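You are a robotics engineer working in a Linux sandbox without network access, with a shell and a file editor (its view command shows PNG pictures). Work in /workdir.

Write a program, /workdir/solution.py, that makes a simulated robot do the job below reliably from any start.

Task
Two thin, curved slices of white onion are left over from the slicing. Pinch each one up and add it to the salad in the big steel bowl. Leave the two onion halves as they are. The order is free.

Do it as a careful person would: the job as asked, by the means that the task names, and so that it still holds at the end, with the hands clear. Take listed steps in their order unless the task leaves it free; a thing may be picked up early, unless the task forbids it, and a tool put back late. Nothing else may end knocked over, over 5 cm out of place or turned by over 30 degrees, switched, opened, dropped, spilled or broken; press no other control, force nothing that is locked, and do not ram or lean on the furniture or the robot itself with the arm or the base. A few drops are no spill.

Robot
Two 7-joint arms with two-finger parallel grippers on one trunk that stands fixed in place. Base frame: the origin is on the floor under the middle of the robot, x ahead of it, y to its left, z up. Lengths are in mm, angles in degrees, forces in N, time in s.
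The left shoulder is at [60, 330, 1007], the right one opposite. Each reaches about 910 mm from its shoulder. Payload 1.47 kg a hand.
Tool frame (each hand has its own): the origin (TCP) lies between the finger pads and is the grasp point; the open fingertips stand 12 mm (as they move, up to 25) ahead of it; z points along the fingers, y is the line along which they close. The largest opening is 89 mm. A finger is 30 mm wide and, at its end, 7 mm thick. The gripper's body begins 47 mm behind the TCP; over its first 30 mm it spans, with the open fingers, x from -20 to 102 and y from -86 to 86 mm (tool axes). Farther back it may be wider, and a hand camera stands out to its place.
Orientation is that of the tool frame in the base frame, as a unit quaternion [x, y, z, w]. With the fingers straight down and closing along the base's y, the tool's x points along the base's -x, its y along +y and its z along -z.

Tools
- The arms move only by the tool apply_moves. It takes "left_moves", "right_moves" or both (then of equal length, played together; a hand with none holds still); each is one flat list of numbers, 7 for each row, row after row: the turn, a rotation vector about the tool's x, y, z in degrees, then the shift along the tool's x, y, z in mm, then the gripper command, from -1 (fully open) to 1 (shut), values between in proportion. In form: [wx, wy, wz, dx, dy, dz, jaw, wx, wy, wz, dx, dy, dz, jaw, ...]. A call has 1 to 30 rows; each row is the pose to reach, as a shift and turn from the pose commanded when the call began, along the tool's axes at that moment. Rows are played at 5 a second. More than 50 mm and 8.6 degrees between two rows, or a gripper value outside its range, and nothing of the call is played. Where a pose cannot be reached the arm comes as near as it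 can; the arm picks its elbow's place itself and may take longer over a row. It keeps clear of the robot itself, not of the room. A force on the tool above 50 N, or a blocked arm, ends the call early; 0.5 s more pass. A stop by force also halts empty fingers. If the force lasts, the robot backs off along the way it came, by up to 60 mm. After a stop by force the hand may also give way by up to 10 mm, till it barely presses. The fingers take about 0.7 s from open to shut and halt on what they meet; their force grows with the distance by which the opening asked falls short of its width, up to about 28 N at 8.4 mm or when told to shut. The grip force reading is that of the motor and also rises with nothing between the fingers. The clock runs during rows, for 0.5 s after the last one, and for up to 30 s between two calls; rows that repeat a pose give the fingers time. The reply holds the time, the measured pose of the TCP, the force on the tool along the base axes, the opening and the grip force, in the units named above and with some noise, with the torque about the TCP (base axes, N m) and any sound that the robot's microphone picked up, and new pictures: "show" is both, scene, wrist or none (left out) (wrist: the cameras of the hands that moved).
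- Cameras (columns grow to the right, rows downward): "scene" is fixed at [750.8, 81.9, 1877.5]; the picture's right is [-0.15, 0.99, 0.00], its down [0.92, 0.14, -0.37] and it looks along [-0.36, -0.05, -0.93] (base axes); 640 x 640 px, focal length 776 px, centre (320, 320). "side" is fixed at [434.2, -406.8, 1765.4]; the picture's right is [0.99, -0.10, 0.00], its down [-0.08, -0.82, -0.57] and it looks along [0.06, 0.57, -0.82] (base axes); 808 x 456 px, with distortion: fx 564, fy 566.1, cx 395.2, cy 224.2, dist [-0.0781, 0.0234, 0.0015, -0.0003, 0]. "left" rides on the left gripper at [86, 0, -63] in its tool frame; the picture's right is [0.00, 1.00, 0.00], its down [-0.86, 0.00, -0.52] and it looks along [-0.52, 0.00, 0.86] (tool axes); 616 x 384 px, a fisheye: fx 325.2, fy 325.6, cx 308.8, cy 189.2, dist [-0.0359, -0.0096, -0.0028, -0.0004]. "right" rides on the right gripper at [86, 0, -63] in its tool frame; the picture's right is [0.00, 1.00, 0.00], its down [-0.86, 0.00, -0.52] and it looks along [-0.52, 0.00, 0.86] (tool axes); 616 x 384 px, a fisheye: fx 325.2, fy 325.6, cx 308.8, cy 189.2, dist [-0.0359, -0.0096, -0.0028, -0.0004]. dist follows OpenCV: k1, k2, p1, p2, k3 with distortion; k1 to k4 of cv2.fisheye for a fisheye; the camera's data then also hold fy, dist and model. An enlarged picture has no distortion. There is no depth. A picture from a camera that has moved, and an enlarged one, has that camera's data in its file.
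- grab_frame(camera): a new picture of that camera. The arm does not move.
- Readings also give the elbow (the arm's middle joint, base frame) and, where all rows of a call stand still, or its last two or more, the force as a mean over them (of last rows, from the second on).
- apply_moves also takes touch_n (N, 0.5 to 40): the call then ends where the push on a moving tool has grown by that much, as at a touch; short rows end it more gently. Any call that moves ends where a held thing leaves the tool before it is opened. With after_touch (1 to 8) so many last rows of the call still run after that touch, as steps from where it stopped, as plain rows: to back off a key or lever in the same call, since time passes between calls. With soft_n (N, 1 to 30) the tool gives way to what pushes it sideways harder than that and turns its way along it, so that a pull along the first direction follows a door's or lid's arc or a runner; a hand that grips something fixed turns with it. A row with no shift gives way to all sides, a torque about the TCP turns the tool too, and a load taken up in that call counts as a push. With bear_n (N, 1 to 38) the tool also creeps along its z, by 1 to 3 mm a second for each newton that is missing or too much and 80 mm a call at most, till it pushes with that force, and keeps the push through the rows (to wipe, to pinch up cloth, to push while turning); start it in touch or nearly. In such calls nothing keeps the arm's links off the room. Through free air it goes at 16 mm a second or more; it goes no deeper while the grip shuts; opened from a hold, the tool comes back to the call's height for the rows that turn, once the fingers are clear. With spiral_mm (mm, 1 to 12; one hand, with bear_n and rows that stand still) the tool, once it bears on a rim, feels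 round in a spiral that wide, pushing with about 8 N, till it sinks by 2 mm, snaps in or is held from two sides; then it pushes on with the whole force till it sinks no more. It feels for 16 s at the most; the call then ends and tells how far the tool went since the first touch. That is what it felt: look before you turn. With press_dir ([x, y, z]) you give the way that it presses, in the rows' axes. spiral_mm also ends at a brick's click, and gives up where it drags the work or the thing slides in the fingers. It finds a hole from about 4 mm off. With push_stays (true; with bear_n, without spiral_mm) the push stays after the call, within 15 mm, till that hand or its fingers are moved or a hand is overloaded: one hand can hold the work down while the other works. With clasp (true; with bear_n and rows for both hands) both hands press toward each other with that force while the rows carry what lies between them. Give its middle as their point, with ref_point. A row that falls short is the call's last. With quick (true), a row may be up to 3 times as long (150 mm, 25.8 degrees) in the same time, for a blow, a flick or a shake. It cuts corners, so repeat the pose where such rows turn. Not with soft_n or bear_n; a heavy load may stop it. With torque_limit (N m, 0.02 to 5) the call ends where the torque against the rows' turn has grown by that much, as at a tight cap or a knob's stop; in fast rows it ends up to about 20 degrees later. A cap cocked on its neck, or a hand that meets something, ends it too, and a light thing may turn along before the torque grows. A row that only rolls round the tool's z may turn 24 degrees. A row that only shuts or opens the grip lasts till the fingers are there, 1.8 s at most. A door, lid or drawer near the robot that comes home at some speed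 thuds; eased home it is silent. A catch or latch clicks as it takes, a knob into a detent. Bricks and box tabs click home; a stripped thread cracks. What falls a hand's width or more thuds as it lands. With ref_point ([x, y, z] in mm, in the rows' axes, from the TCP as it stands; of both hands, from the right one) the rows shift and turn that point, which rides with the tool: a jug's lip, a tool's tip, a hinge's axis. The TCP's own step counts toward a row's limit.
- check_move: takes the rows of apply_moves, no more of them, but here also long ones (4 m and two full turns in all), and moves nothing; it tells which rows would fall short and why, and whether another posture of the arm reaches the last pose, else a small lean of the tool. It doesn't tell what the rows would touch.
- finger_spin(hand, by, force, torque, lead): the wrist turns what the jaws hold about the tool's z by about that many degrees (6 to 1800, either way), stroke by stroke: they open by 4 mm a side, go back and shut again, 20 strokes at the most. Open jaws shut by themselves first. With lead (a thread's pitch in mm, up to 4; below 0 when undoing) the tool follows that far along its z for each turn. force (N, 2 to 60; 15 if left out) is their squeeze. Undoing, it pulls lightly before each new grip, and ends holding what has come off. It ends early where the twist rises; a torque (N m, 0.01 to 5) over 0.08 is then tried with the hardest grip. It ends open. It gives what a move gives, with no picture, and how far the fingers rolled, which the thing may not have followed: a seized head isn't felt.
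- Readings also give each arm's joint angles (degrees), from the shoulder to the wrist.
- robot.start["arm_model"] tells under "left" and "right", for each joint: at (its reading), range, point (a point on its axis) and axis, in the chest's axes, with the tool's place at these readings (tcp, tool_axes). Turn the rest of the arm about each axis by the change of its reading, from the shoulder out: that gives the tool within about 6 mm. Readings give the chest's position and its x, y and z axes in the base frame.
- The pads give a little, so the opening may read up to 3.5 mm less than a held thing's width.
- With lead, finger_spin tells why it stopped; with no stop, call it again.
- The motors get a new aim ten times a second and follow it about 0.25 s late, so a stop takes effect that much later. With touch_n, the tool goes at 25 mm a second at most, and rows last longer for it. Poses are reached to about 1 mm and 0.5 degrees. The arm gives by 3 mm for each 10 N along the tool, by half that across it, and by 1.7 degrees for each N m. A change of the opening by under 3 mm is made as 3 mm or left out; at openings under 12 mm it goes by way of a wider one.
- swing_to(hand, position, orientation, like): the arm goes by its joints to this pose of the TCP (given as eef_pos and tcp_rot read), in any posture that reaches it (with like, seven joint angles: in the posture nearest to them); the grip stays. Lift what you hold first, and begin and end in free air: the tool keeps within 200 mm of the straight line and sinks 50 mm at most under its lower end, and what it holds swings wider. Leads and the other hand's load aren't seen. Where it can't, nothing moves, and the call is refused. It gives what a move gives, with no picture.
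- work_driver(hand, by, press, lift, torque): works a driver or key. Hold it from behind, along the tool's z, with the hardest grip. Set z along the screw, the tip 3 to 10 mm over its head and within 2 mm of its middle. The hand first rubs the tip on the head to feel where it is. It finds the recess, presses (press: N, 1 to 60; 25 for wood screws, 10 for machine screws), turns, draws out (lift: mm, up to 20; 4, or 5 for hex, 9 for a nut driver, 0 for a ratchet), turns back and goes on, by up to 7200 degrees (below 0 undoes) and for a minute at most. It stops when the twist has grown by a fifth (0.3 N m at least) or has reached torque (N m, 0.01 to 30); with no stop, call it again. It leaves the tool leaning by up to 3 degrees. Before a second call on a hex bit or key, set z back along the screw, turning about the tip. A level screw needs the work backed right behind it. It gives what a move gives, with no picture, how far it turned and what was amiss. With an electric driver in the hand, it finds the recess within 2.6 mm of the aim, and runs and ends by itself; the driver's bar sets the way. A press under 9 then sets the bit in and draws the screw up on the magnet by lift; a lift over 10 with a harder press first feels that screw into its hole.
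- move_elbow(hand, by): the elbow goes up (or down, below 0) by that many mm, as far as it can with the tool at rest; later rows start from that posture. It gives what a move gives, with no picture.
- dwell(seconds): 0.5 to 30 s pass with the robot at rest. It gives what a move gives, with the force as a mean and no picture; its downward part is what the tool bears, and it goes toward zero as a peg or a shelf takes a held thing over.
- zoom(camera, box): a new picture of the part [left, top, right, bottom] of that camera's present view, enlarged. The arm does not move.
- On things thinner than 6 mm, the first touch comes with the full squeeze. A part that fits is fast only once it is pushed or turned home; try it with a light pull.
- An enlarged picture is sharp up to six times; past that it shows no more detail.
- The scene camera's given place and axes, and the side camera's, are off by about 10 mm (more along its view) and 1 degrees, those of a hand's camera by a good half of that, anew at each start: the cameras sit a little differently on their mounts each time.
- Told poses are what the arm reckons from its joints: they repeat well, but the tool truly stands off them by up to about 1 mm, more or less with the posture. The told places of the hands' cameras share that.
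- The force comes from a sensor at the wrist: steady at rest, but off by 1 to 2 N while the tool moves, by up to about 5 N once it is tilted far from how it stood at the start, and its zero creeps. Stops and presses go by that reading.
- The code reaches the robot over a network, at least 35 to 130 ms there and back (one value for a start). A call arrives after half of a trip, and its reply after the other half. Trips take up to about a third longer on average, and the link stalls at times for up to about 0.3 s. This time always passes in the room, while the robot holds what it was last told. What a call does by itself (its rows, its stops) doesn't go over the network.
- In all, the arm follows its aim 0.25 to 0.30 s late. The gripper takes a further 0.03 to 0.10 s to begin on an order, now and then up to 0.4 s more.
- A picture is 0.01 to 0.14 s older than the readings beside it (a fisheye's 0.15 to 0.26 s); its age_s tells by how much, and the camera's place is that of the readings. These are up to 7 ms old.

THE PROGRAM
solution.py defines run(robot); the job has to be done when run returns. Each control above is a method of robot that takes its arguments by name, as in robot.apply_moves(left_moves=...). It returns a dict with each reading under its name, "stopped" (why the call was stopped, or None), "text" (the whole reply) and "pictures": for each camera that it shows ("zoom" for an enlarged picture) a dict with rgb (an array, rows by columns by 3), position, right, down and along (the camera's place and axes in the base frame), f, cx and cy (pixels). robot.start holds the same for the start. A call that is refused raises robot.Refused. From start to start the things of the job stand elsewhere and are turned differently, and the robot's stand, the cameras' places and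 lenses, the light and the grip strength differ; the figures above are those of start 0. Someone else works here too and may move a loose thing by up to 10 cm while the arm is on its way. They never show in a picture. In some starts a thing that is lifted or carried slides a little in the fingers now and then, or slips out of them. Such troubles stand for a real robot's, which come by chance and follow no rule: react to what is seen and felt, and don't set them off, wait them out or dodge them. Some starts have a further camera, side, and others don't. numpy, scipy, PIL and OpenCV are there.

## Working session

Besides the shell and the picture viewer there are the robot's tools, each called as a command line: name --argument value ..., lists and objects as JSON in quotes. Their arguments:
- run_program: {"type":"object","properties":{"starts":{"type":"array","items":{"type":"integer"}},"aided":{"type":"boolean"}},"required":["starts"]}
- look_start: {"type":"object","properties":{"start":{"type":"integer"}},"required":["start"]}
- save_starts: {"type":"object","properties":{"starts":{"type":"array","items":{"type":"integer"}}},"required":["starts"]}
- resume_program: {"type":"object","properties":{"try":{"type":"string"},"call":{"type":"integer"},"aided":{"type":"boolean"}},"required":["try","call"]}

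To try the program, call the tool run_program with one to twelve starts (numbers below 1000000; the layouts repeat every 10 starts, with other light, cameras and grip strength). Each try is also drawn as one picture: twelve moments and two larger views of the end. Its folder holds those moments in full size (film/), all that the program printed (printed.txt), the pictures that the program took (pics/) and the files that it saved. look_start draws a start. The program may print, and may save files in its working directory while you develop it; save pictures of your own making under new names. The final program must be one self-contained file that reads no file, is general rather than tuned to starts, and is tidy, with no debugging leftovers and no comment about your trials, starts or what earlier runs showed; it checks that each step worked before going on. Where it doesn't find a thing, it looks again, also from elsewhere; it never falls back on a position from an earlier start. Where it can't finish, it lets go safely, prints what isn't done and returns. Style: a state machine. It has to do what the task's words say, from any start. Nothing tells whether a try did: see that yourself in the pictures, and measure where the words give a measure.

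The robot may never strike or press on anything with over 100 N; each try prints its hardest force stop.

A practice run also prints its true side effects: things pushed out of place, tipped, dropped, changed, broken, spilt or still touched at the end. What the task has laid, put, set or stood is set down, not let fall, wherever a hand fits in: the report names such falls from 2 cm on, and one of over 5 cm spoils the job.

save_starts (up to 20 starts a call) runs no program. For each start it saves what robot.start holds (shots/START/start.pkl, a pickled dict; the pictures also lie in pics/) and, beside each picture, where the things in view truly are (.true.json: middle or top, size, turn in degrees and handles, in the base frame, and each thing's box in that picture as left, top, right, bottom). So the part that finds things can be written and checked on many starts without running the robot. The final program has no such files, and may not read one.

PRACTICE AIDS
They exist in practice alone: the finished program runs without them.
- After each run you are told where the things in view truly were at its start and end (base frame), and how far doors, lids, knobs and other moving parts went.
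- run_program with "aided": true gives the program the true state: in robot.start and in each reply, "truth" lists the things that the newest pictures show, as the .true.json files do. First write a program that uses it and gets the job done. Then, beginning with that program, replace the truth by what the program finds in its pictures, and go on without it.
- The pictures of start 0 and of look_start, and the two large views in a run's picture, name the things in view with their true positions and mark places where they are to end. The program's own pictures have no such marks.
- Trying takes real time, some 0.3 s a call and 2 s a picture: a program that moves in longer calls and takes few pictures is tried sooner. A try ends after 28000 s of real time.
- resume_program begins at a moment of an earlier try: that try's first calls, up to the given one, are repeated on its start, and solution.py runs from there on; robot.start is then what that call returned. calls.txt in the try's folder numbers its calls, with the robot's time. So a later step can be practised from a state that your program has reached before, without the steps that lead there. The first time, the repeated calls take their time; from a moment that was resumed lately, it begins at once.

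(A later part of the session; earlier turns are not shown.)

View /workdir/v/a.png

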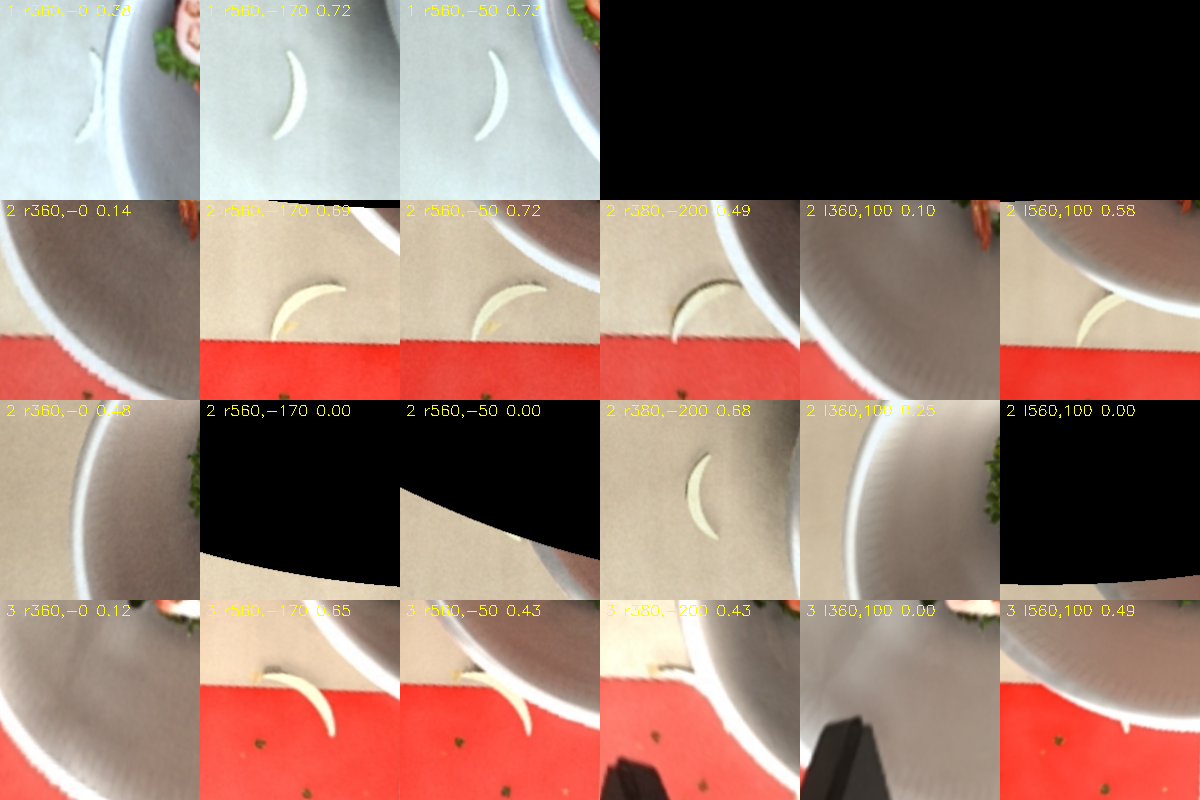

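```bash
cd /workdir; ls; ls dev; cat dev/build.sh; wc -l dev/vis.py dev/mot.py dev/dbg.py dev/awk.py; cat dev/vis.py
```

```text
__pycache__
dev
pics
runs
shots
solution.py
start0
v
awk.py
base.py
build.sh
cam.py
cl.py
cl2.py
data.py
dbg.py
e1.py
e10.py
e11.py
e12.py
e2.py
e3.py
e4.py
e5.py
e6.py
e7.py
e8.py
e9.py
items.py
ld.py
mont.py
mot.py
mot_v1.py
mot_v2.py
sol.py
st.sh
t1.py
t10.py
t11.py
t12.py
t13.py
t14.py
t15.py
t2.py
t3.py
t4.py
t5.py
t6.py
t7.py
t8.py
t9.py
vis.py
visx.py
vv.py
vw.py
#!/bin/bash
cd /workdir; cat dev/vis.py dev/mot.py > dev/sol.py
if [ "$1" = final ]; then cp dev/sol.py solution.py; else cat dev/sol.py dev/dbg.py > solution.py; fi
python3 -m py_compile solution.py && wc -l solution.py
  296 dev/vis.py
  617 dev/mot.py
   54 dev/dbg.py
   31 dev/awk.py
  998 total
from collections import namedtuple
from enum import Enum, auto
from functools import cached_property
from itertools import product

import cv2
import numpy as np
from scipy.ndimage import binary_fill_holes, maximum_filter
from scipy.spatial.transform import Rotation

# Lengths are in mm, angles in degrees, forces in N.
SLICE_COUNT = 2
SLICE_HEIGHT, SLICE_AREA = 4.0, 400.0
ARC_RADIUS, ARC_HALF_ANGLE = 42.0, 47.0     # a slice's middle line
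BOWL_RADIUS, BOWL_HEIGHT = 139.0, 98.0
SALAD_RADIUS, SALAD_HEIGHT = 85.0, 42.0
HALF_RADIUS, HALF_HEIGHT = 30.0, 30.0       # an onion half
FULL_OPENING = 89.0
WORK_AREA = (600.0, 0.0), 420.0             # middle and half side of the square searched

Slice = namedtuple('Slice', 'middle heading')   # heading: the way that it bulges


# ---------------------------------------------------------------- geometry

def unit(angle):
    a = np.radians(angle)
    return np.stack([np.cos(a), np.sin(a)], -1)


def bearing(vector):
    return np.degrees(np.arctan2(vector[1], vector[0]))


def wrapped(angle):
    return (angle + 180) % 360 - 180


def distance(a, b):
    return np.linalg.norm(np.subtract(a, b), axis=-1)


def at_height(xy, z):
    xy = np.asarray(xy, float)
    return np.concatenate([xy, np.full(xy.shape[:-1] + (1,), float(z))], -1)


def lattice(*axes):
    return np.stack(np.meshgrid(*axes, indexing='ij'), -1)


def square(middle, half, cell):
    span = np.arange(-half, half + cell, cell)
    return lattice(span, span) + middle


def disc(diameter):
    return cv2.getStructuringElement(cv2.MORPH_ELLIPSE, (int(diameter) | 1,) * 2)


def climb(score, start, reach, rounds):
    """Maximise score, which rates many trial rows at once, on ever finer grids."""
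    best, reach = np.array(start, float), np.array(reach, float)
    steps = lattice(*[np.linspace(-1, 1, 9)] * len(best)).reshape(-1, len(best))
    for _ in range(rounds):
        trials = best + steps * reach
        best, reach = trials[np.argmax(score(trials))], reach / 3
    return best


def tip_length(opening):
    """How far the fingertips stand ahead of the TCP."""
    return float(np.interp(opening, [12, 30, 40, 60, 89], [24.6, 24.1, 23.5, 20.3, 11.7]))


# ---------------------------------------------------------------- seeing

class View:
    """A picture that is read at points of the base frame."""

    def __init__(self, picture, offset=(0, 0, 0)):
        self.picture = picture
        self.rgb = np.asarray(picture['rgb'], np.float32)
        self.axes = np.array([picture['right'], picture['down'], picture['along']])
        self.origin = picture['position'] + np.dot(offset, self.axes)

    def pixels(self, points):
        p = self.picture
        x, y, z = np.moveaxis((points - self.origin) @ self.axes.T, -1, 0)
        r = np.maximum(np.hypot(x, y), 1e-9)
        angle = np.arctan2(r, z)
        if p.get('model') == 'fisheye':
            radius = angle * np.polyval([*p['dist'][::-1], 1], angle ** 2)
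        else:
            k1, k2 = p.get('dist', (0, 0))[:2]
            radius = np.tan(angle) * np.polyval([k2, k1, 1], np.tan(angle) ** 2)
        scale = np.where(angle < 1, radius / r, np.nan)
        return p['cx'] + p['f'] * x * scale, p['cy'] + p.get('fy', p['f']) * y * scale

    def sample(self, image, points):
        """The image's values at a 2-D array of points; NaN outside of the picture."""
        u, v = (np.nan_to_num(c, nan=-9).astype(np.float32) for c in self.pixels(points))
        return cv2.remap(image, u, v, cv2.INTER_LINEAR, borderValue=(np.nan,) * 3)

    @cached_property
    def smooth(self):
        return cv2.GaussianBlur(self.rgb, None, .7)

    @cached_property
    def brightness(self):
        """Log of green, in which onion outshines mat and counter; NaN at the black fingers."""
        peak = self.smooth.max(-1)
        black = (peak < .42 * np.percentile(peak, 75)).astype(np.uint8)
        black = cv2.dilate(cv2.morphologyEx(black, cv2.MORPH_OPEN, disc(5)), disc(5))
        return np.where(black, np.nan, np.log(self.smooth[..., 1] + 60)).astype(np.float32)

    @cached_property
    def red(self):
        r, g, b = np.moveaxis(self.smooth, -1, 0)
        return np.float32((r > 1.65 * np.maximum(g, b)) & (r > 70))

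    @cached_property
    def green(self):
        r, g, b = np.moveaxis(self.smooth, -1, 0)
        return np.float32((g > 1.03 * r) & (g > 1.5 * b + 8))


def finger_outline(opening):
    """Points on the fingers' edges that the hand camera sees, and the outward directions there."""
    half, tip = opening / 2, tip_length(opening)
    edge = [((15, half + 7, tip - d), (0, 1, 0)) for d in np.linspace(2, 18, 8)]
    edge += [((15, half + d, tip), (0, 0, 1)) for d in np.linspace(2.5, 6, 8)]
    edge += [((d, half, tip - 1), (0, -.7, .7)) for d in np.linspace(-13, 13, 8)]
    edge += [((-15, half, tip - d), (-.7, -.7, 0)) for d in np.linspace(3, 18, 8)]
    edge = np.concatenate([edge, np.multiply(edge, (1, -1, 1))])
    return edge[:, 0], edge[:, 1]


def camera_offset(pictures, position, rotation, opening):
    """The shift of the hand camera, in its own axes, that puts the fingers where its pictures show them."""
    view = View(pictures[-1])
    light = np.log(np.max([View(p).rgb[..., 0] for p in pictures], 0) + 30)
    points, normals = finger_outline(opening)
    points, normals = position + rotation.apply(points), rotation.apply(normals)

    def contrast(offsets, image, gap):
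        moved = points - (offsets @ view.axes)[:, None]
        step = view.sample(image, moved + gap * normals) - view.sample(image, moved - gap * normals)
        return np.nan_to_num(step).mean(1)

    coarse, fine = (cv2.GaussianBlur(light, None, blur) for blur in (3, 1))
    offset = climb(lambda o: contrast(o, coarse, 2), (0, 0, 0), (10, 10, 10), 2)
    return climb(lambda o: contrast(o, fine, .7), offset, (2, 2, 2), 3)


def half_width(along):
    """Half of a slice's width; along runs from -1 at one tip to 1 at the other."""
    return np.maximum(4.15 - 2.7 * along ** 2, 1.2)


def arc_points(arcs, along, outward, z):
    """Points on or beside slices, each given as its arc's centre and its heading."""
    arcs = np.atleast_2d(arcs)[:, None]
    ray = unit(arcs[..., 2] + along * ARC_HALF_ANGLE)
    return at_height(arcs[..., :2] + ray * (ARC_RADIUS + outward)[:, None], z)


def slice_kernel(heading, cell):
    xy = square((0, 0), 42, cell)
    x, y = xy @ unit(heading) + ARC_RADIUS, xy @ unit(heading + 90)
    along = bearing((x, y)) / ARC_HALF_ANGLE
    off = np.maximum(abs(np.hypot(x, y) - ARC_RADIUS) - half_width(along), (abs(along) - 1) * 34)
    inside, around = off < 0, (off > 1.5) & (off < 6)
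    return (inside / inside.sum() - around / around.sum()).astype(np.float32)


def crescents(view, middle, half, z, least, cell=1.5):
    """Thin bright crescents in a square of the plane z, as (match, arc), the best first."""
    xy = square(middle, half, cell)
    top = view.sample(view.brightness, at_height(xy, z))
    near = disc(15 / cell)
    ground = cv2.morphologyEx(np.nan_to_num(top, nan=9), cv2.MORPH_OPEN, near)
    ridge = np.nan_to_num(top - ground).clip(0)
    ridge /= np.maximum(cv2.dilate(ridge, near), .08)
    headings = np.arange(0, 360, 12)
    match = np.array([cv2.filter2D(ridge, -1, slice_kernel(h, cell), borderType=cv2.BORDER_CONSTANT)
                      for h in headings])
    best, heading = match.max(0), headings[match.argmax(0)]
    peaks = (best == maximum_filter(best, int(18 / cell))) & (best > least)
    arcs = np.c_[xy[peaks] - ARC_RADIUS * unit(heading[peaks]), heading[peaks]]
    return sorted(zip(best[peaks], arcs), key=lambda found: -found[0])


def fit_arc(view, arc, z):
    """Move a slice's outline to where the picture steps from bright to dark."""
    along, side = np.tile(np.linspace(-.9, .9, 19), 2), np.repeat([-1, 1], 19)
    ends = np.outer([-1, 1], np.linspace(.8, .98, 4)).ravel()
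    inner = np.r_[along, ends], np.r_[side * (half_width(along) - 1), 0 * ends]
    outer = np.r_[along, ends + .25 * np.sign(ends)], np.r_[side * (half_width(along) + 1.3), 0 * ends]

    def contrast(arcs):
        step = (view.sample(view.brightness, arc_points(arcs, *inner, z))
                - view.sample(view.brightness, arc_points(arcs, *outer, z)))
        return np.nan_to_num(step / np.sqrt(abs(step) + .03)).mean(1)

    return climb(contrast, arc, (6, 6, 16), 3)


def find_slices(view, middle, half, table, least):
    """The slices lying in a square of the table, the clearest first."""
    z = table + SLICE_HEIGHT
    arcs = [fit_arc(view, arc, z) for _, arc in crescents(view, middle, half, z, least)[:6]]
    return [Slice(arc[:2] + ARC_RADIUS * unit(arc[2]), arc[2]) for arc in arcs]


def share_within(mask, cell, inner, outer):
    """For each cell of a top view, the share of the ring around it that a mask covers."""
    radius = distance(square((0, 0), cell * np.ceil(outer / cell), cell), (0, 0))
    ring = ((radius >= inner) & (radius < outer)).astype(np.float32)
    return cv2.filter2D(np.nan_to_num(mask), -1, ring / ring.sum(), borderType=cv2.BORDER_CONSTANT)


def find_salad(view, table, cell=5.0):
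    """The middle of the round patch of red and green food with bare steel around it, or None."""
    xy = square(*WORK_AREA, cell)
    plane = at_height(xy, table + SALAD_HEIGHT)
    red, green = (np.nan_to_num(view.sample(mask, plane)) for mask in (view.red, view.green))
    food = cv2.morphologyEx(np.maximum(red, green), cv2.MORPH_CLOSE, disc(35 / cell))
    match = share_within(food, cell, 0, SALAD_RADIUS) - share_within(food, cell, SALAD_RADIUS + 20, BOWL_RADIUS)
    for colour in (red, green):
        match *= share_within(colour, cell, 0, SALAD_RADIUS) > .03
    return xy.reshape(-1, 2)[match.argmax()] if match.max() > .6 else None


def find_bowl(view, table):
    """The middle of the bowl's rim around the salad, or None."""
    salad = find_salad(view, table)
    if salad is None:
        return None
    trials = square(salad, 26, 2).reshape(-1, 2)
    rays = unit(np.arange(0, 360, 3))
    inner, outer = (view.sample(view.brightness, at_height(trials[:, None] + rays * radius, table + BOWL_HEIGHT))
                    for radius in (BOWL_RADIUS - 2.5, BOWL_RADIUS + 2.5))
    return trials[np.nan_to_num(inner - outer).clip(-.05, .25).mean(1).argmax()]


def find_halves(view, table, cell=3.0):
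    """The middles of the onion halves, which show as round gaps in the red mat."""
    xy = square(*WORK_AREA, cell)
    plane = at_height(xy, table + HALF_HEIGHT / 2)
    red = view.sample(view.red, plane)
    other = 1 - red + 0 * view.sample(view.brightness, plane)
    inside, around = share_within(other, cell, 0, HALF_RADIUS - 6), share_within(red, cell, HALF_RADIUS, HALF_RADIUS + 12)
    match = (inside + around) * (inside > .85) * (around > .5)
    return list(xy[(match == maximum_filter(match, int(2 * HALF_RADIUS / cell))) & (match > 0)])


def table_height(*views):
    """The height at which two views agree best on the red mat, or None."""
    xy = square(*WORK_AREA, 2)
    mats = []
    for view in views:
        labels = cv2.connectedComponents(cv2.morphologyEx(view.red.astype(np.uint8), cv2.MORPH_OPEN, disc(5)))[1]
        mat = labels == np.argmax(np.bincount(labels.ravel(), view.red.ravel() * (labels.ravel() > 0)))
        mats.append(cv2.GaussianBlur(mat.astype(np.float32), None, 1) + 0 * view.brightness)

    def overlap(heights):
        pairs = ([view.sample(mat, at_height(xy, z)) for view, mat in zip(views, mats)] for z, in heights)
        return [np.nansum(np.minimum(a, b)) / (np.nansum(np.maximum(a, b)) + 1) for a, b in pairs]

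    height = climb(overlap, [views[0].origin[2] - 330], [160], 5)
    return height[0] if overlap([height])[0] > .8 else None


def salad_heights(views, xy, table):
    """The height of the salad at a grid of points, from two views."""
    heights = np.arange(table + 12, table + 85, 1.5, dtype=np.float32)
    images = [np.log(view.smooth + 30) for view in views]
    images = [image - cv2.GaussianBlur(image, None, 12) for image in images]
    misfits = []
    for z in heights:
        a, b = (view.sample(image, at_height(xy, z)) for view, image in zip(views, images))
        misfits.append(cv2.GaussianBlur(np.nan_to_num(abs(a - b).sum(-1), nan=1), None, 2.5))
    return cv2.medianBlur(heights[np.argmin(misfits, 0)], 5)


def count_in_salad(view, bowl, table):
    """How many slices lie in the bowl, by the area of its long, thin, white patches."""
    xy = square(bowl, BOWL_RADIUS, 1)
    white = view.sample(view.smooth, at_height(xy, table + SALAD_HEIGHT)).min(-1)
    ground = cv2.morphologyEx(np.nan_to_num(white, nan=255), cv2.MORPH_OPEN, disc(21))
    level = np.nanpercentile(white[distance(xy, bowl) < SALAD_RADIUS - 15], 75)
    onion = (white - np.maximum(ground, level) > 50 + .3 * level) & (distance(xy, bowl) < SALAD_RADIUS)
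    count, labels = cv2.connectedComponents(onion.astype(np.uint8))
    patches = [xy[labels == k].astype(np.float32) for k in range(1, count)]
    return sum(int(len(patch) / SLICE_AREA + .6) for patch in patches if cv2.minEnclosingCircle(patch)[1] > 18)
```

```bash
cd /workdir; cat dev/mot.py | head -420
```

```text
# ---------------------------------------------------------------- moving

# yaw: the way that the hand camera faces; tilt: the way that the fingers lean, as long as the lean's angle
Pose = namedtuple('Pose', 'position yaw tilt')

WRIST_BACK, WRIST_INWARD, WRIST_REACH = 247.0, 76.0, 641.0   # the wrist's place from the TCP, and from the shoulder
TWIST_LIMIT = 25.0              # the last joint ends where the camera faces this near to straight outward
DESCENT_OPENING, HOLD_OPENING, RELEASE_OPENING = 30.0, 11.0, 22.0
FIRST_OPENING, LEAST_OPENING = 14.0, 6.5                    # between these, the pads feel for the slice
CLOSING_STEP, CLOSING_RUN = .7, 6.5                         # the jaws make small changes exactly only from a run-up
PINCH_FORCE, HOLD_FORCE = .45, .18                           # least grip force to lift a slice, and to count it as held
PINCH_GAP = 1.0                                             # of the TCP over where the fingertips touch the table
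TRAVEL_HEIGHT = BOWL_HEIGHT + 40                            # of the fingertips over the table

# Boxes in the tool frame that hold the half-shut hand: fingers, links, body, camera and its counterpart.
HAND_BOXES = [((-15, 15), (-26, 26), (-15, 24)), ((-17, 17), (-42, 42), (-35, -15)), ((-25, 25), (-70, 70), (-150, -35)),
              ((25, 102), (-17, 17), (-90, -47)), ((-70, -25), (-25, 25), (-125, -75))]
HAND_POINTS = np.concatenate([lattice(*[np.linspace(*span, 4) for span in box]).reshape(-1, 3) for box in HAND_BOXES])


class Slipped(Exception):
    """The slice has left the fingers."""


class Blocked(Exception):
    """The hand did not get where it was sent."""


def rotation_of(yaw, tilt):
    lean = Rotation.from_rotvec([tilt[1], -tilt[0], 0], degrees=True)
    return lean * Rotation.from_euler('yz', [180, yaw], degrees=True)


def lowest_tip(rotation, opening):
    """How far the fingers' lowest corner stands under the TCP."""
    corners = lattice([-15, 15], [-opening / 2 - 7, opening / 2 + 7], [tip_length(opening)]).reshape(-1, 3)
    return -rotation.apply(corners)[:, 2].min()


def raised(pose, by):
    return pose._replace(position=pose.position + (0, 0, by))


def between(a, b, share):
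    return Pose(*(np.add(u, np.subtract(v, u) * share) for u, v in zip(a, b)))


class Hand:
    """One arm with its gripper and camera."""

    def __init__(self, robot, side):
        self.robot, self.side, self.reply = robot, side, robot.start
        self.shoulder = np.add(robot.start['chest position'], robot.start['arm_model'][side]['point'][1])
        self.outward = np.sign(self.shoulder[1])
        self.asked = FULL_OPENING
        self.open_pictures = [robot.start['pictures'][side]]
        self.camera_offset = np.zeros(3)
        self.free_force = 0.0

    def reading(self, name):
        return self.reply[f'{self.side}_{name}']

    @property
    def position(self):
        return np.array(self.reading('eef_pos'))

    @property
    def rotation(self):
        return Rotation.from_quat(self.reading('tcp_rot'))

    @property
    def pose(self):
        fingers = self.rotation.apply((0, 0, 1))
        tilt = unit(bearing(fingers)) * np.degrees(np.arccos(np.clip(-fingers[2], -1, 1)))
        upright = rotation_of(0, (0, 0)) * rotation_of(0, tilt).inv() * self.rotation
        return Pose(self.position, bearing(upright.apply((-1, 0, 0))), tilt)

    @property
    def tip_height(self):
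        return self.position[2] - lowest_tip(self.rotation, self.reading('width'))

    def azimuth(self, point):
        return bearing(np.subtract(point[:2], self.shoulder[:2]))

    def twist(self, pose):
        """The yaw counted from straight outward, which the last joint cannot turn through."""
        return (pose.yaw - self.azimuth(pose.position)) % 360

    def reaches(self, pose):
        wrist = pose.position - rotation_of(pose.yaw, pose.tilt).apply((0, 0, WRIST_BACK))
        wrist[:2] -= WRIST_INWARD * unit(self.azimuth(wrist))
        return distance(wrist, self.shoulder) < WRIST_REACH and TWIST_LIMIT <= self.twist(pose) <= 360 - TWIST_LIMIT

    def pointing(self, target, yaw, away=0.0, least_tilt=(0, 0)):
        """A pose whose fingers point at a target from that much higher up, leaning as far as its reach needs."""
        for lean in range(36):
            tilt = least_tilt + lean * unit(self.azimuth(target))
            fingers = rotation_of(yaw, tilt).apply((0, 0, 1))
            pose = Pose(target + fingers * (away / fingers[2] - tip_length(HOLD_OPENING)), yaw, tilt)
            if self.reaches(pose):
                break
        return pose

    def play(self, rows, **options):
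        """Play rows of turn and shift; tells whether a touch ended them."""
        jaw = 1 - 2 * self.asked / FULL_OPENING
        moves = [float(value) for row in rows for value in (*row, jaw)]
        self.reply = self.robot.apply_moves(**{f'{self.side}_moves': moves}, **options)
        stopped = self.reply['stopped']
        if stopped and 'held thing' in stopped:
            raise Slipped(stopped)
        if stopped and 'as much as was asked' not in stopped:
            raise Blocked(stopped)
        return bool(stopped)

    def move(self, goal, step=40.0, **options):
        """Go straight to a pose; tells whether a touch ended the move."""
        for _ in range(8):
            start, back = self.pose, self.rotation.inv()
            turn = (wrapped(self.azimuth(goal.position) - self.azimuth(start.position))
                    + self.twist(goal) - self.twist(start))
            count = 1 + int(max(distance(goal.position, start.position) / step,
                                np.hypot(turn, distance(goal.tilt, start.tilt)) / 7))
            way = [between(start, goal._replace(yaw=start.yaw + turn), (k + 1) / count) for k in range(count)]
            rows = [(*(back * rotation_of(p.yaw, p.tilt)).as_rotvec(degrees=True),
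                     *back.apply(p.position - start.position)) for p in way[:17]]
            if self.play(rows + rows[-1:], **options):
                return True
            if count <= 17:
                break
        if distance(self.position, goal.position) > 10:
            raise Blocked(f'the {self.side} hand fell short')
        return False

    def withdraw(self, table):
        """Back along the fingers, up to where they pass over the bowl."""
        if self.tip_height < table + TRAVEL_HEIGHT - 20:
            self.rise(15)
            tips = self.position + self.rotation.apply((0, 0, tip_length(HOLD_OPENING)))
            self.move(self.pointing(tips, self.pose.yaw, table + TRAVEL_HEIGHT - tips[2], self.pose.tilt))

    def park(self):
        position = self.shoulder + (220, 90 * self.outward, 220)
        self.move(Pose(position, self.azimuth(position) + 50 * self.outward, (0, 0)))

    def rise(self, by):
        """A short, exact step up from the pose last commanded."""
        shift = self.rotation.inv().apply((0, 0, by))
        self.play([(0, 0, 0, *(shift * share)) for share in (.5, 1)])

    def bears(self):
        """Whether the fingertips press on something under them."""
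        return self.reading('force')[2] > self.free_force + 1

    def level(self, height):
        """Bring the TCP to a height more exactly than a single move does."""
        for _ in range(10):
            error = height - self.position[2]
            if error > .42 or error < -.42 and not self.bears():
                self.rise(.6 * error)

    def set_opening(self, opening):
        self.asked = opening
        self.play([(0,) * 6])

    def grip_force(self):
        """The mean of a few readings, since one is about as noisy as the grip is light."""
        forces = []
        for _ in range(4):
            self.play([(0,) * 6])
            forces.append(self.reading('grip_force'))
        return np.mean(forces)

    def photograph(self):
        """A new picture. The first ones that show the open fingers serve to place the camera."""
        picture = self.robot.grab_frame(camera=self.side)['pictures'][self.side]
        if self.reading('width') > FULL_OPENING - 2 and len(self.open_pictures) < 4:
            self.open_pictures.append(picture)
            self.camera_offset = camera_offset(self.open_pictures, self.position, self.rotation, self.reading('width'))
        return picture

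    def look(self):
        picture = self.photograph()
        return View(picture, self.camera_offset)


# ---------------------------------------------------------------- planning

Obstacle = namedtuple('Obstacle', 'middle radius top taper')    # an upright cone; the radius is that of its top
Plan = namedtuple('Plan', 'hand above down opening stroke')     # stroke: a shift along the table, or None for a pinch

# A pad that slants by only a little wedges itself on top of a slice, so the pitch is either slight or steep.
PITCHES = np.outer([1, 2, 12, 15, 18, 21, 24, 27, 30], [1, -1]).ravel()
STROKE_LENGTH, EASY_REACH = 70.0, 690.0


def shifted(pose, by):
    return pose._replace(position=pose.position + at_height(by, 0))


def clearances(poses, obstacles):
    """For each obstacle, the hand's least distance from it."""
    points = np.concatenate([pose.position + rotation_of(pose.yaw, pose.tilt).apply(HAND_POINTS) for pose in poses])
    xy, z = points[:, :2], points[:, 2]
    return np.array([np.maximum(distance(xy, middle) - radius + taper * (top - z).clip(0), z - top).min()
                     for middle, radius, top, taper in obstacles])


def way_down(hand, down, target):
    """Poses on the way from a look at a target to a pose on the table; none if these are out of reach."""
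    if not hand.reaches(raised(down, 5)):
        return []
    above = hand.pointing(target, down.yaw, TRAVEL_HEIGHT, down.tilt)
    return [*(between(above, raised(down, 20), k / 8) for k in range(9)), down] if hand.reaches(above) else []


def pinch_pose(onion, yaw, tilt, opening, table):
    """The pose in which the fingertips touch the table on both sides of a slice, square to its curve."""
    rotation = rotation_of(yaw, tilt)
    slope = rotation.apply((1, 0, 0))[2]
    bite = min(30, SLICE_HEIGHT / 2 / max(abs(slope), 1e-6))    # so much of a slanted pad meets the slice
    pad = rotation.apply((-np.sign(slope) * (15 - bite / 2), 0, tip_length(opening)))
    centre, across = onion.middle - ARC_RADIUS * unit(onion.heading), unit(yaw + 90)
    middle = centre + (ARC_RADIUS - bite / 15) * across * np.sign(across @ unit(onion.heading))
    return Pose(at_height(middle - pad[:2], table + lowest_tip(rotation, opening)), yaw, tilt)


def plan_pinch(hands, onion, obstacles, table):
    """The squarest and most upright pinch that is in reach and clear of the obstacles, or None."""
    options = lattice([0, -8, 8, -16, 16], [0, *PITCHES], [0, -1.5, 1.5]).reshape(-1, 3)
    best, best_cost = None, np.inf
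    for cost, (skew, pitch, roll) in sorted(zip(abs(options) @ (.4, 1, 3), map(tuple, options))):
        if cost >= best_cost:
            break
        opening = DESCENT_OPENING + .5 * abs(skew)
        for hand, yaw in product(hands, onion.heading + skew + np.array([-90, 90])):
            down = pinch_pose(onion, yaw, pitch * unit(yaw) + roll * unit(yaw + 90), opening, table)
            way = way_down(hand, down, at_height(onion.middle, table))
            if not way:
                continue
            gaps = clearances(way, obstacles)
            total = (cost + (20 - gaps).clip(0).sum() / 4 + abs(hand.twist(down) - hand.twist(hand.pose)) / 200
                     + distance(hand.shoulder[:2], onion.middle) / 500)
            if gaps.min() > 0 and total < best_cost:
                best, best_cost = Plan(hand, way[0], down, opening, None), total
    return best


def plan_stroke(hands, onion, obstacles, table):
    """A stroke of the fingertips that draws a slice to where there is more room to pinch it, or None."""
    arc = np.r_[onion.middle - ARC_RADIUS * unit(onion.heading), onion.heading]
    spine = arc_points(arc, np.linspace(-1, 1, 15), np.zeros(15), table)[0, :, :2]
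    centre = spine.mean(0)

    def room(option):
        goal = centre + STROKE_LENGTH * unit(option[1])
        return min(EASY_REACH - distance(option[0].shoulder[:2], goal),
                   *(distance(goal, middle) - radius * 1.5 for middle, radius, _, _ in obstacles))

    for hand, heading in sorted(product(hands, range(0, 360, 15)), key=room, reverse=True):
        along, aside = (spine - centre) @ unit(heading), (spine - centre) @ unit(heading + 90)
        behind = 12 - along[abs(aside) < 20].min()
        start, stroke = at_height(centre - behind * unit(heading), table), (behind + STROKE_LENGTH) * unit(heading)
        for lean, (yaw, front) in product(range(0, 31, 6), [(heading, -15), (heading + 180, 15)]):
            tilt = -lean * unit(heading)
            down = Pose(start - rotation_of(yaw, tilt).apply((front, 0, tip_length(HOLD_OPENING))), yaw, tilt)
            way = way_down(hand, down, start)
            along_table = [shifted(down, stroke * share) for share in (.25, .5, .75, 1)]
            if way and hand.reaches(along_table[-1]) and clearances(way + along_table, obstacles).min() > 0:
                return Plan(hand, way[0], down, HOLD_OPENING, stroke)
    return None


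# ---------------------------------------------------------------- the job

SURE, LIKELY, HALF_HIDDEN = .68, .55, .4    # least match of a crescent
LOOKOUT_HEIGHT = 1130.0
LOOKOUTS = [('right', (360, 0)), ('right', (560, -170)), ('right', (560, -50)), ('right', (380, -200)),
            ('left', (360, 100)), ('left', (560, 100))]
MOST_STEPS, MOST_MISSES = 100, 4


class State(Enum):
    SURVEY = auto()
    APPROACH = auto()
    DESCEND = auto()
    DRAW = auto()
    ALIGN = auto()
    PINCH = auto()
    LIFT = auto()
    CARRY = auto()
    LAY = auto()
    CHECK = auto()
    RECOVER = auto()
    FINISH = auto()


class Job:
    """Each state is the method of its name and returns the next state."""

    def __init__(self, robot):
        self.robot = robot
        self.troubles = (Slipped, Blocked, robot.Refused)
        self.hands = {side: Hand(robot, side) for side in ('left', 'right')}
        self.hand = self.hands['left']      # the one at work; it is parked before the other takes over
        self.table = self.bowl = self.bowl_in_scene = None
        self.halves = []
        self.waiting = []                   # slices seen and not yet tried
        self.misses = []                    # places where a slice was tried in vain
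        self.onion = self.plan = self.pinch_height = None
        self.holding = False
        self.bowl_views = []
        self.laid = []                      # places where slices were let go
        self.in_bowl = 0

    def run(self):
        state = State.SURVEY
        for _ in range(MOST_STEPS):
            if state is State.FINISH:
                break
            try:
                state = getattr(self, state.name.lower())()
            except self.troubles as trouble:
                print(f'{state.name}: {trouble}')
                self.holding &= not isinstance(trouble, Slipped)
                state = State.RECOVER
        self.finish()

    # ---- helpers

    def use(self, hand):
        if hand is not self.hand:
            self.hand.park()
            self.hand = hand

    def photograph_from(self, side, xy):
        self.use(self.hands[side])
        self.hand.move(Pose(at_height(xy, LOOKOUT_HEIGHT), 15 * self.hand.outward, (0, 0)))
        return self.hand.photograph()

    def misses_at(self, onion):
        return sum(distance(onion.middle, place) < 25 for place in self.misses)

    def off_bowl(self, view, xy):
        """How far the line of sight to a place on the table passes outside of the bowl's rim."""
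        sight = (view.origin[:2] - xy) / (view.origin[2] - self.table)
        return distance(xy + BOWL_HEIGHT * sight, self.bowl) - BOWL_RADIUS

    def slices_in(self, views, middle, half, least):
        """The slices on the table that are still worth a try, the least tried first."""
        slices = []
        for view in views:
            for onion in find_slices(view, middle, half, self.table, least):
                if self.off_bowl(view, onion.middle) > -5 and all(distance(onion.middle, o.middle) > 25 for o in slices):
                    slices.append(onion)
        return sorted((onion for onion in slices if self.misses_at(onion) < MOST_MISSES), key=self.misses_at)

    def note_halves(self, view):
        seen = [half for half in find_halves(view, self.table) if self.off_bowl(view, half) > 15]
        self.halves = seen + [half for half in self.halves if all(distance(half, new) > 40 for new in seen)]

    def bowl_has_moved(self):
        """Judged with the scene camera, which sees the bowl also when the hand looks away from it."""
        before = self.bowl_in_scene
        if before is None:
            before = find_bowl(View(self.robot.start['pictures']['scene']), self.table)
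        now = find_bowl(View(self.robot.grab_frame(camera='scene')['pictures']['scene']), self.table)
        if now is None:
            return False
        self.bowl_in_scene = now
        return before is not None and distance(before, now) > 20

    def make_plan(self, hands):
        obstacles = [Obstacle(self.bowl, BOWL_RADIUS + 12, self.table + BOWL_HEIGHT + 12, .4),
                     *(Obstacle(half, HALF_RADIUS + 4, self.table + HALF_HEIGHT + 4, 0) for half in self.halves)]
        planners = [plan_pinch, plan_stroke] if self.misses_at(self.onion) < 2 else [plan_stroke, plan_pinch]
        return next(filter(None, (plan(hands, self.onion, obstacles, self.table) for plan in planners)), None)

    def aim(self):
        """The pinch pose for the slice as the hand sees it from close by."""
        down = self.plan.down
        for onion in find_slices(self.hand.look(), self.onion.middle, 50, self.table, HALF_HIDDEN):
            turn = wrapped(onion.heading - self.onion.heading)
            if distance(onion.middle, self.onion.middle) < 20 and abs(turn) < 15:
                return pinch_pose(onion, down.yaw + turn, down.tilt, self.plan.opening, self.table)
        raise Blocked('the slice is not where it was')

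    def close_to(self, opening):
        """The grip force at an opening, with fingertips that neither drag on the table nor ride up on the slice."""
        hand = self.hand
        for _ in range(5):
            hand.set_opening(max(opening + CLOSING_RUN, hand.asked))
            hand.level(self.pinch_height)
            if hand.bears():
                self.pinch_height += .5
                continue
            hand.set_opening(opening)
            force = hand.grip_force()
            if not hand.bears():
                return force
            self.pinch_height -= .4
        raise Blocked('the fingers do not get beside the slice')

    def look_for_bowl(self):
        """From the working hand's lookouts."""
        for side, xy in LOOKOUTS:
            if side == self.hand.side:
                bowl = find_bowl(View(self.photograph_from(side, xy), self.hand.camera_offset), self.table)
                if bowl is not None:
                    return bowl
        raise Blocked('the bowl is not to be seen')

    def inspect_bowl(self):
        """Look into the bowl from two places over it, and follow it if it has been moved."""
        hand = self.hand
        for _ in range(4):
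            yaw = hand.azimuth(self.bowl) + np.clip(hand.twist(hand.pose), 90, 270)
            targets = [self.bowl + 25 * unit(yaw) + aside * unit(yaw + 90) for aside in (-25, 25)]
```

```bash
cd /workdir; cat dev/mot.py | tail -n +421
```

```text
            posts = [hand.pointing(at_height(xy, self.table + SALAD_HEIGHT), yaw, TRAVEL_HEIGHT - SALAD_HEIGHT + 10)
                     for xy in targets]
            self.bowl_views = []
            for post in sorted(posts, key=lambda post: distance(post.position, hand.position)):
                hand.move(post, step=30)
                self.bowl_views.append(hand.look())
            salad = find_salad(self.bowl_views[-1], self.table)
            if salad is not None and distance(salad, self.bowl) < 24:
                return
            self.bowl = self.look_for_bowl() if salad is None else salad
        raise Blocked('the bowl is not under the hand')

    def let_go(self):
        """Open the fingers and withdraw; a slice that they may still hold is put back first."""
        hand = self.hand
        if self.holding:
            self.holding = False
            hand.withdraw(self.table)
            hand.move(self.plan.above)
            hand.move(raised(self.plan.down, 20), step=20, touch_n=5) or hand.move(raised(self.plan.down, 4), touch_n=3)
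        if hand.asked < RELEASE_OPENING:
            hand.set_opening(RELEASE_OPENING)
        if self.table is not None:
            hand.withdraw(self.table)
        hand.set_opening(FULL_OPENING)

    # ---- states

    def survey(self):
        """Look from one place after another till the table, the bowl and a slice are found."""
        shots = []
        for side, xy in LOOKOUTS:
            shots.append((self.hands[side], self.photograph_from(side, xy)))
            if len(shots) < 3:
                continue
            views = [View(picture, hand.camera_offset) for hand, picture in shots]
            if self.pinch_height is None:       # the table has not been felt yet
                self.table = table_height(views[1], views[-1]) or self.table
            bowls = (find_bowl(view, self.table) for view in views if self.table)
            self.bowl = next((bowl for bowl in bowls if bowl is not None), self.bowl)
            if self.bowl is None:
                continue
            self.halves = []
            for view in views:
                self.note_halves(view)
            doubtful = len(shots) == len(LOOKOUTS) and self.in_bowl < SLICE_COUNT
            self.waiting = self.slices_in(views[::-1], *WORK_AREA, LIKELY if doubtful else SURE)
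            if self.waiting:
                return State.APPROACH
        return State.FINISH

    def approach(self):
        """Hover over the next slice, and plan anew till it is seen to lie as planned for."""
        if not self.waiting:
            return State.SURVEY
        self.onion = self.waiting.pop(0)
        self.plan = self.make_plan(self.hands.values())
        for _ in range(4):
            if self.plan is None:
                break
            hover = self.plan.above
            self.use(self.plan.hand)
            self.hand.asked = FULL_OPENING
            self.hand.move(hover)
            if self.bowl_has_moved():
                return State.SURVEY
            view = self.hand.look()
            self.note_halves(view)
            found = self.slices_in([view], self.onion.middle, 160, SURE)
            if not found:
                break
            self.onion = min(found, key=lambda onion: distance(onion.middle, self.onion.middle))
            self.plan = self.make_plan([self.hand]) or self.make_plan(self.hands.values())
            if (self.plan and self.plan.hand is self.hand and distance(self.plan.above.position, hover.position) < 25
                    and abs(wrapped(self.plan.above.yaw - hover.yaw)) < 25):
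                self.misses.append(self.onion.middle)
                return State.DESCEND
        self.misses += [self.onion.middle] * 2
        return State.APPROACH

    def descend(self):
        """Down till the fingertips feel the table."""
        hand, down = self.hand, self.plan.down
        hand.asked = self.plan.opening
        hand.move(self.plan.above)
        if hand.move(raised(down, 20), step=20, touch_n=5):
            raise Blocked('something is in the way')
        if self.plan.stroke is None:
            down = self.aim()
        if hand.move(raised(down, 10), step=5, touch_n=3):
            raise Blocked('something is in the way')
        hand.free_force = hand.reading('force')[2]
        if not hand.move(raised(down, -16), step=2, touch_n=2.5) or abs(hand.tip_height - self.table) > 14:
            raise Blocked('the table is not where it was seen')
        self.table, self.pinch_height = hand.tip_height, hand.position[2] + PINCH_GAP
        hand.rise(2)
        return State.ALIGN if self.plan.stroke is None else State.DRAW

    def draw(self):
        """Slide a slice that cannot be pinched where it lies."""
        hand = self.hand
        hand.level(self.pinch_height + .5)
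        hand.move(shifted(hand.pose, self.plan.stroke), step=5, touch_n=3)
        return State.RECOVER

    def align(self):
        """A slice that lies askew would jam between the pads."""
        hand = self.hand
        for tolerance in (1.2, 1.2, 1.8, 2.5):
            down = self.aim()
            error = (down.position - hand.position)[:2]
            if np.linalg.norm(error) < tolerance and abs(wrapped(down.yaw - hand.pose.yaw)) < 3 * tolerance:
                return State.PINCH
            if abs(error @ unit(down.yaw + 90)) > 7:
                break
            hand.move(down._replace(position=at_height(down.position[:2], self.pinch_height + 1.5)), step=3)
        raise Blocked('the fingers do not stand square to the slice')

    def pinch(self):
        """Close a little farther each time till the pads feel the slice.

        The jaws would crush it if the opening asked lay a millimetre under its width.
        """
        opening = FIRST_OPENING
        while opening > LEAST_OPENING:
            if self.close_to(opening) > PINCH_FORCE:
                self.holding = True
                return State.LIFT
            opening = min(self.hand.reading('width') - CLOSING_STEP, opening - .05)
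        raise Blocked('the pads feel no slice')

    def lift(self):
        hand = self.hand
        hand.rise(10)
        if hand.grip_force() < HOLD_FORCE:
            raise Slipped('the slice did not come up')
        self.misses = [place for place in self.misses if distance(place, self.onion.middle) > 25]
        hand.move(self.plan.above, step=25)
        return State.CARRY

    def carry(self):
        self.inspect_bowl()
        return State.LAY

    def lay(self):
        """Let go just over the flattest free spot of the salad, also if so light a grip is no longer felt."""
        hand, yaw = self.hand, self.hand.pose.yaw
        xy = square(self.bowl, 70, 1.5)
        heights = salad_heights(self.bowl_views, xy, self.table)

        def under(spot):
            return heights[(abs((xy - spot) @ unit(yaw)) < 32) & (abs((xy - spot) @ unit(yaw + 90)) < 14)]

        def cost(spot):
            crowding = sum(max(0, 30 - distance(spot, other)) for other in self.laid)
            return np.percentile(under(spot), 97) - np.median(under(spot)) + crowding + distance(spot, self.bowl) / 8

        spot = min((self.bowl + a * unit(yaw) + b * unit(yaw + 90)
                    for a, b in product(range(-5, 16, 5), range(-30, 31, 5))), key=cost)
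        low = hand.pointing(at_height(spot, np.percentile(under(spot), 97) + 4), yaw)
        if not hand.move(raised(low, 20), step=15, touch_n=4):
            hand.move(low, step=2, touch_n=2)
        if hand.grip_force() > HOLD_FORCE:
            self.laid.append(spot)
        hand.set_opening(RELEASE_OPENING)
        self.holding = False
        hand.rise(25)
        return State.CHECK

    def check(self):
        """Count the slices in the salad. Unless both were laid and are seen there, the search goes on."""
        self.let_go()
        self.inspect_bowl()
        self.in_bowl = max(count_in_salad(view, self.bowl, self.table) for view in self.bowl_views)
        return State.FINISH if min(self.in_bowl, len(self.laid)) >= SLICE_COUNT else State.APPROACH

    def recover(self):
        self.let_go()
        self.waiting = []
        if self.bowl is not None and distance(self.hand.position[:2], self.bowl) < BOWL_RADIUS + 30:
            return State.CHECK
        return State.SURVEY

    def finish(self):
        try:
            self.let_go()
            self.hand.park()
        except self.troubles as trouble:
            print(f'Not done: the hand is not parked ({trouble})')
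        if self.in_bowl >= SLICE_COUNT and not self.waiting:
            print('Done: both slices are seen in the salad')
        else:
            print(f'Not done: {min(self.in_bowl, SLICE_COUNT - 1)} of {SLICE_COUNT} slices are known to be in the salad')


def run(robot):
    Job(robot).run()
```

```bash
cd /workdir; dev/build.sh; cat dev/dbg.py; cat dev/awk.py; cat dev/st.sh; ls runs | tail -5; ls runs/026* | head; nproc
```

```text
967 solution.py


_LOG = []
def _wrap():
    np.set_printoptions(precision=1, suppress=True)
    play, photo, close_to, aim = Hand.play, Hand.photograph, Job.close_to, Job.aim
    def p2(self, rows, **o):
        try: return play(self, rows, **o)
        finally:
            r = self.reading
            _LOG.append(f"  t{self.reply['time_s']} {self.side[0]} n{len(rows)} {r('eef_pos')} F{r('force')} ask{self.asked:.2f} w{r('width')} g{r('grip_force')} j7 {r('joint angles')[6]} {(self.reply['stopped'] or '')[:30]} {self.reply.get('sound') or ''}")
            _G.append(r('grip_force'))
    def ph(self):
        p = photo(self); _V.append(dict(pic=p, off=self.camera_offset.copy(), p=self.position, q=self.rotation.as_quat(), w=self.reading('width'), side=self.side, state=_S[0], table=_S[1].table, bowl=_S[1].bowl, t=self.reply['time_s']))
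        return p
    def c2(self, opening):
        f = close_to(self, opening)
        if f > .2: _N.append(f'{opening:.1f}:{self.hand.reading("width")}/{f:.1f}')
        return f
    def a2(self):
        d = aim(self)
        if 1:
            e = (d.position - self.hand.position)[:2]; _N.append(f'({e @ unit(d.yaw):.1f} {e @ unit(d.yaw + 90):.1f} {wrapped(d.yaw - self.hand.pose.yaw):.0f})')
        return d
    Hand.play, Hand.photograph, Job.close_to, Job.aim = p2, ph, c2, a2
    for st in State:
        name = st.name.lower()
        def mk(f, name):
            def g(self):
                _S[:] = [name, self]; _LOG.append(name.upper()); del _G[:], _N[:]
                out = None
                try:
                    out = f(self)
                    return out
                finally:
                    msg = ' '.join(_N)
                    if name == 'survey' and out: msg = f'table {self.table:.1f} bowl {self.bowl} halves {self.halves} seen {[(o.middle, int(o.heading)) for o in self.waiting]}'.replace('array', '')
                    if name == 'approach' and self.plan:
                        d = self.plan.down; msg = f'{self.hand.side} {self.onion.middle} h{self.onion.heading:.0f} tw{self.hand.twist(d):.0f} pitch {np.dot(d.tilt, unit(d.yaw)):.0f} roll {np.dot(d.tilt, unit(d.yaw + 90)):.1f} w{self.plan.opening:.0f} {"" if self.plan.stroke is None else self.plan.stroke}'
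                    if name == 'descend': msg += f' table {self.table:.1f}'; _Z[:] = [self.pinch_height]
                    if name == 'pinch': msg += f' h{self.hand.position[2] - _Z[0] + PINCH_GAP:.1f} max {max(_G or [0])}'
                    if name == 'lift': msg = f'g{np.mean(_G[-4:] or 0):.1f}'
                    if name == 'lay': msg = f'bowl {self.bowl} at {self.hand.position[:2]} tips {self.hand.tip_height - 25:.0f} g{np.mean(_G[-6:-2] or 0):.1f} touch {"stopped" in "".join(_LOG[-4:])}'
                    if name == 'check': msg = f'{self.in_bowl}'
                    _T.append(f'{name} {msg} -> {out and out.name[:4]}')
            return g
        setattr(Job, name, mk(getattr(Job, name), name))
_V, _S, _G, _N, _T, _Z = [], [None, None], [], [], [], [0]
_wrap()
def run(robot):
    import pickle
    try: Job(robot).run()
    finally:
        open('log.txt', 'w').write('\n'.join(_LOG)); open('states.txt', 'w').write('\n'.join(_T) + '\n'); pickle.dump(_V, open('views.pkl', 'wb'))

def run(robot):
    import pickle
    first = np.array([t for t in robot.start['truth'] if t['name'] == 'slice of onion'][0]['centre'][:2]) if 0 else None
    J = Job(robot)
    J.survey()
    key = np.r_[J.bowl, np.sort([o.middle[1] for o in J.waiting])[:2]]
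    LAY = [(490,170,-133,-37),(467,176,-93,-15),(402,73,-214,-103),(440,70,-220,-78),(440,70,-197,-76),(485,113,-143,-43),(523,53,-226,-64),(459,115,-172,-41),(471,2,-140,-34),(490,120,-156,-50)]
    k = int(np.argmin([np.abs(key - l).sum() for l in LAY]))
    try:
        for sc in SCEN[k]:
            st = State.APPROACH
            while st is not State.CARRY: st = getattr(J, st.name.lower())()
            H = J.hand
            if sc[0] == 'bowl':      # radius, bearing off the way to the pick place, tangent off radial
                a = bearing(J.onion.middle - J.bowl) + sc[2]; xy = J.bowl + sc[1] * unit(a); yaw = a + sc[3]; h = TRAVEL_HEIGHT - 15
            elif sc[0] == 'half':    # index, distance, bearing, tangent off radial
                hs = sorted([h for h in J.halves if distance(h, J.onion.middle) < 190], key=lambda h: h[0])
                xy = hs[sc[1]] + sc[2] * unit(sc[3]); yaw = sc[3] + sc[4]; h = 12 if sc[2] > 60 else 38
            else:                    # shift, tangent off the azimuth
                xy = J.onion.middle + sc[1]; yaw = H.azimuth(xy) + sc[2]; h = 14
            if not 90 <= (yaw - H.azimuth(xy)) % 360 <= 270: yaw += 180
            t = at_height(xy, J.table + h)
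            H.move(H.pointing(t, yaw, max(0, TRAVEL_HEIGHT - h))); H.move(H.pointing(t, yaw), step=15)
            H.set_opening(22); J.holding = False; J.let_go()
            _T.append(f'PLACED {sc} at {xy} -> None')
        del _T[:-1]; _T.append(f'SCEN {SCEN[k]} -> None'); del _V[:]
        J.waiting = []; J.misses = []
        J.run()
    finally:
        open('log.txt', 'w').write('\n'.join(_LOG)); open('states.txt', 'w').write('\n'.join(_T) + '\n'); pickle.dump(_V, open('views.pkl', 'wb'))
#!/bin/bash
# st.sh RUN [regex]: compact per-state summary
for d in /workdir/runs/$1*; do echo "== $(basename $d)"; grep -E "${2:-.}" $d/states.txt | sed 's/ -> \(DESC\|ALIG\|PINC\|LIFT\|CARR\|LAY\|CHEC\|APPR\)$//' | grep -v '^search $' | tr '\n' '|' | sed 's/|approach/\n approach/g'; echo; done
025_start48
026_start0
026_start1
026_start2
026_start3
runs/026_start0:
calls.txt
film
film.png
log.txt
pics
printed.txt
solution.py
states.txt
views.pkl
2
```

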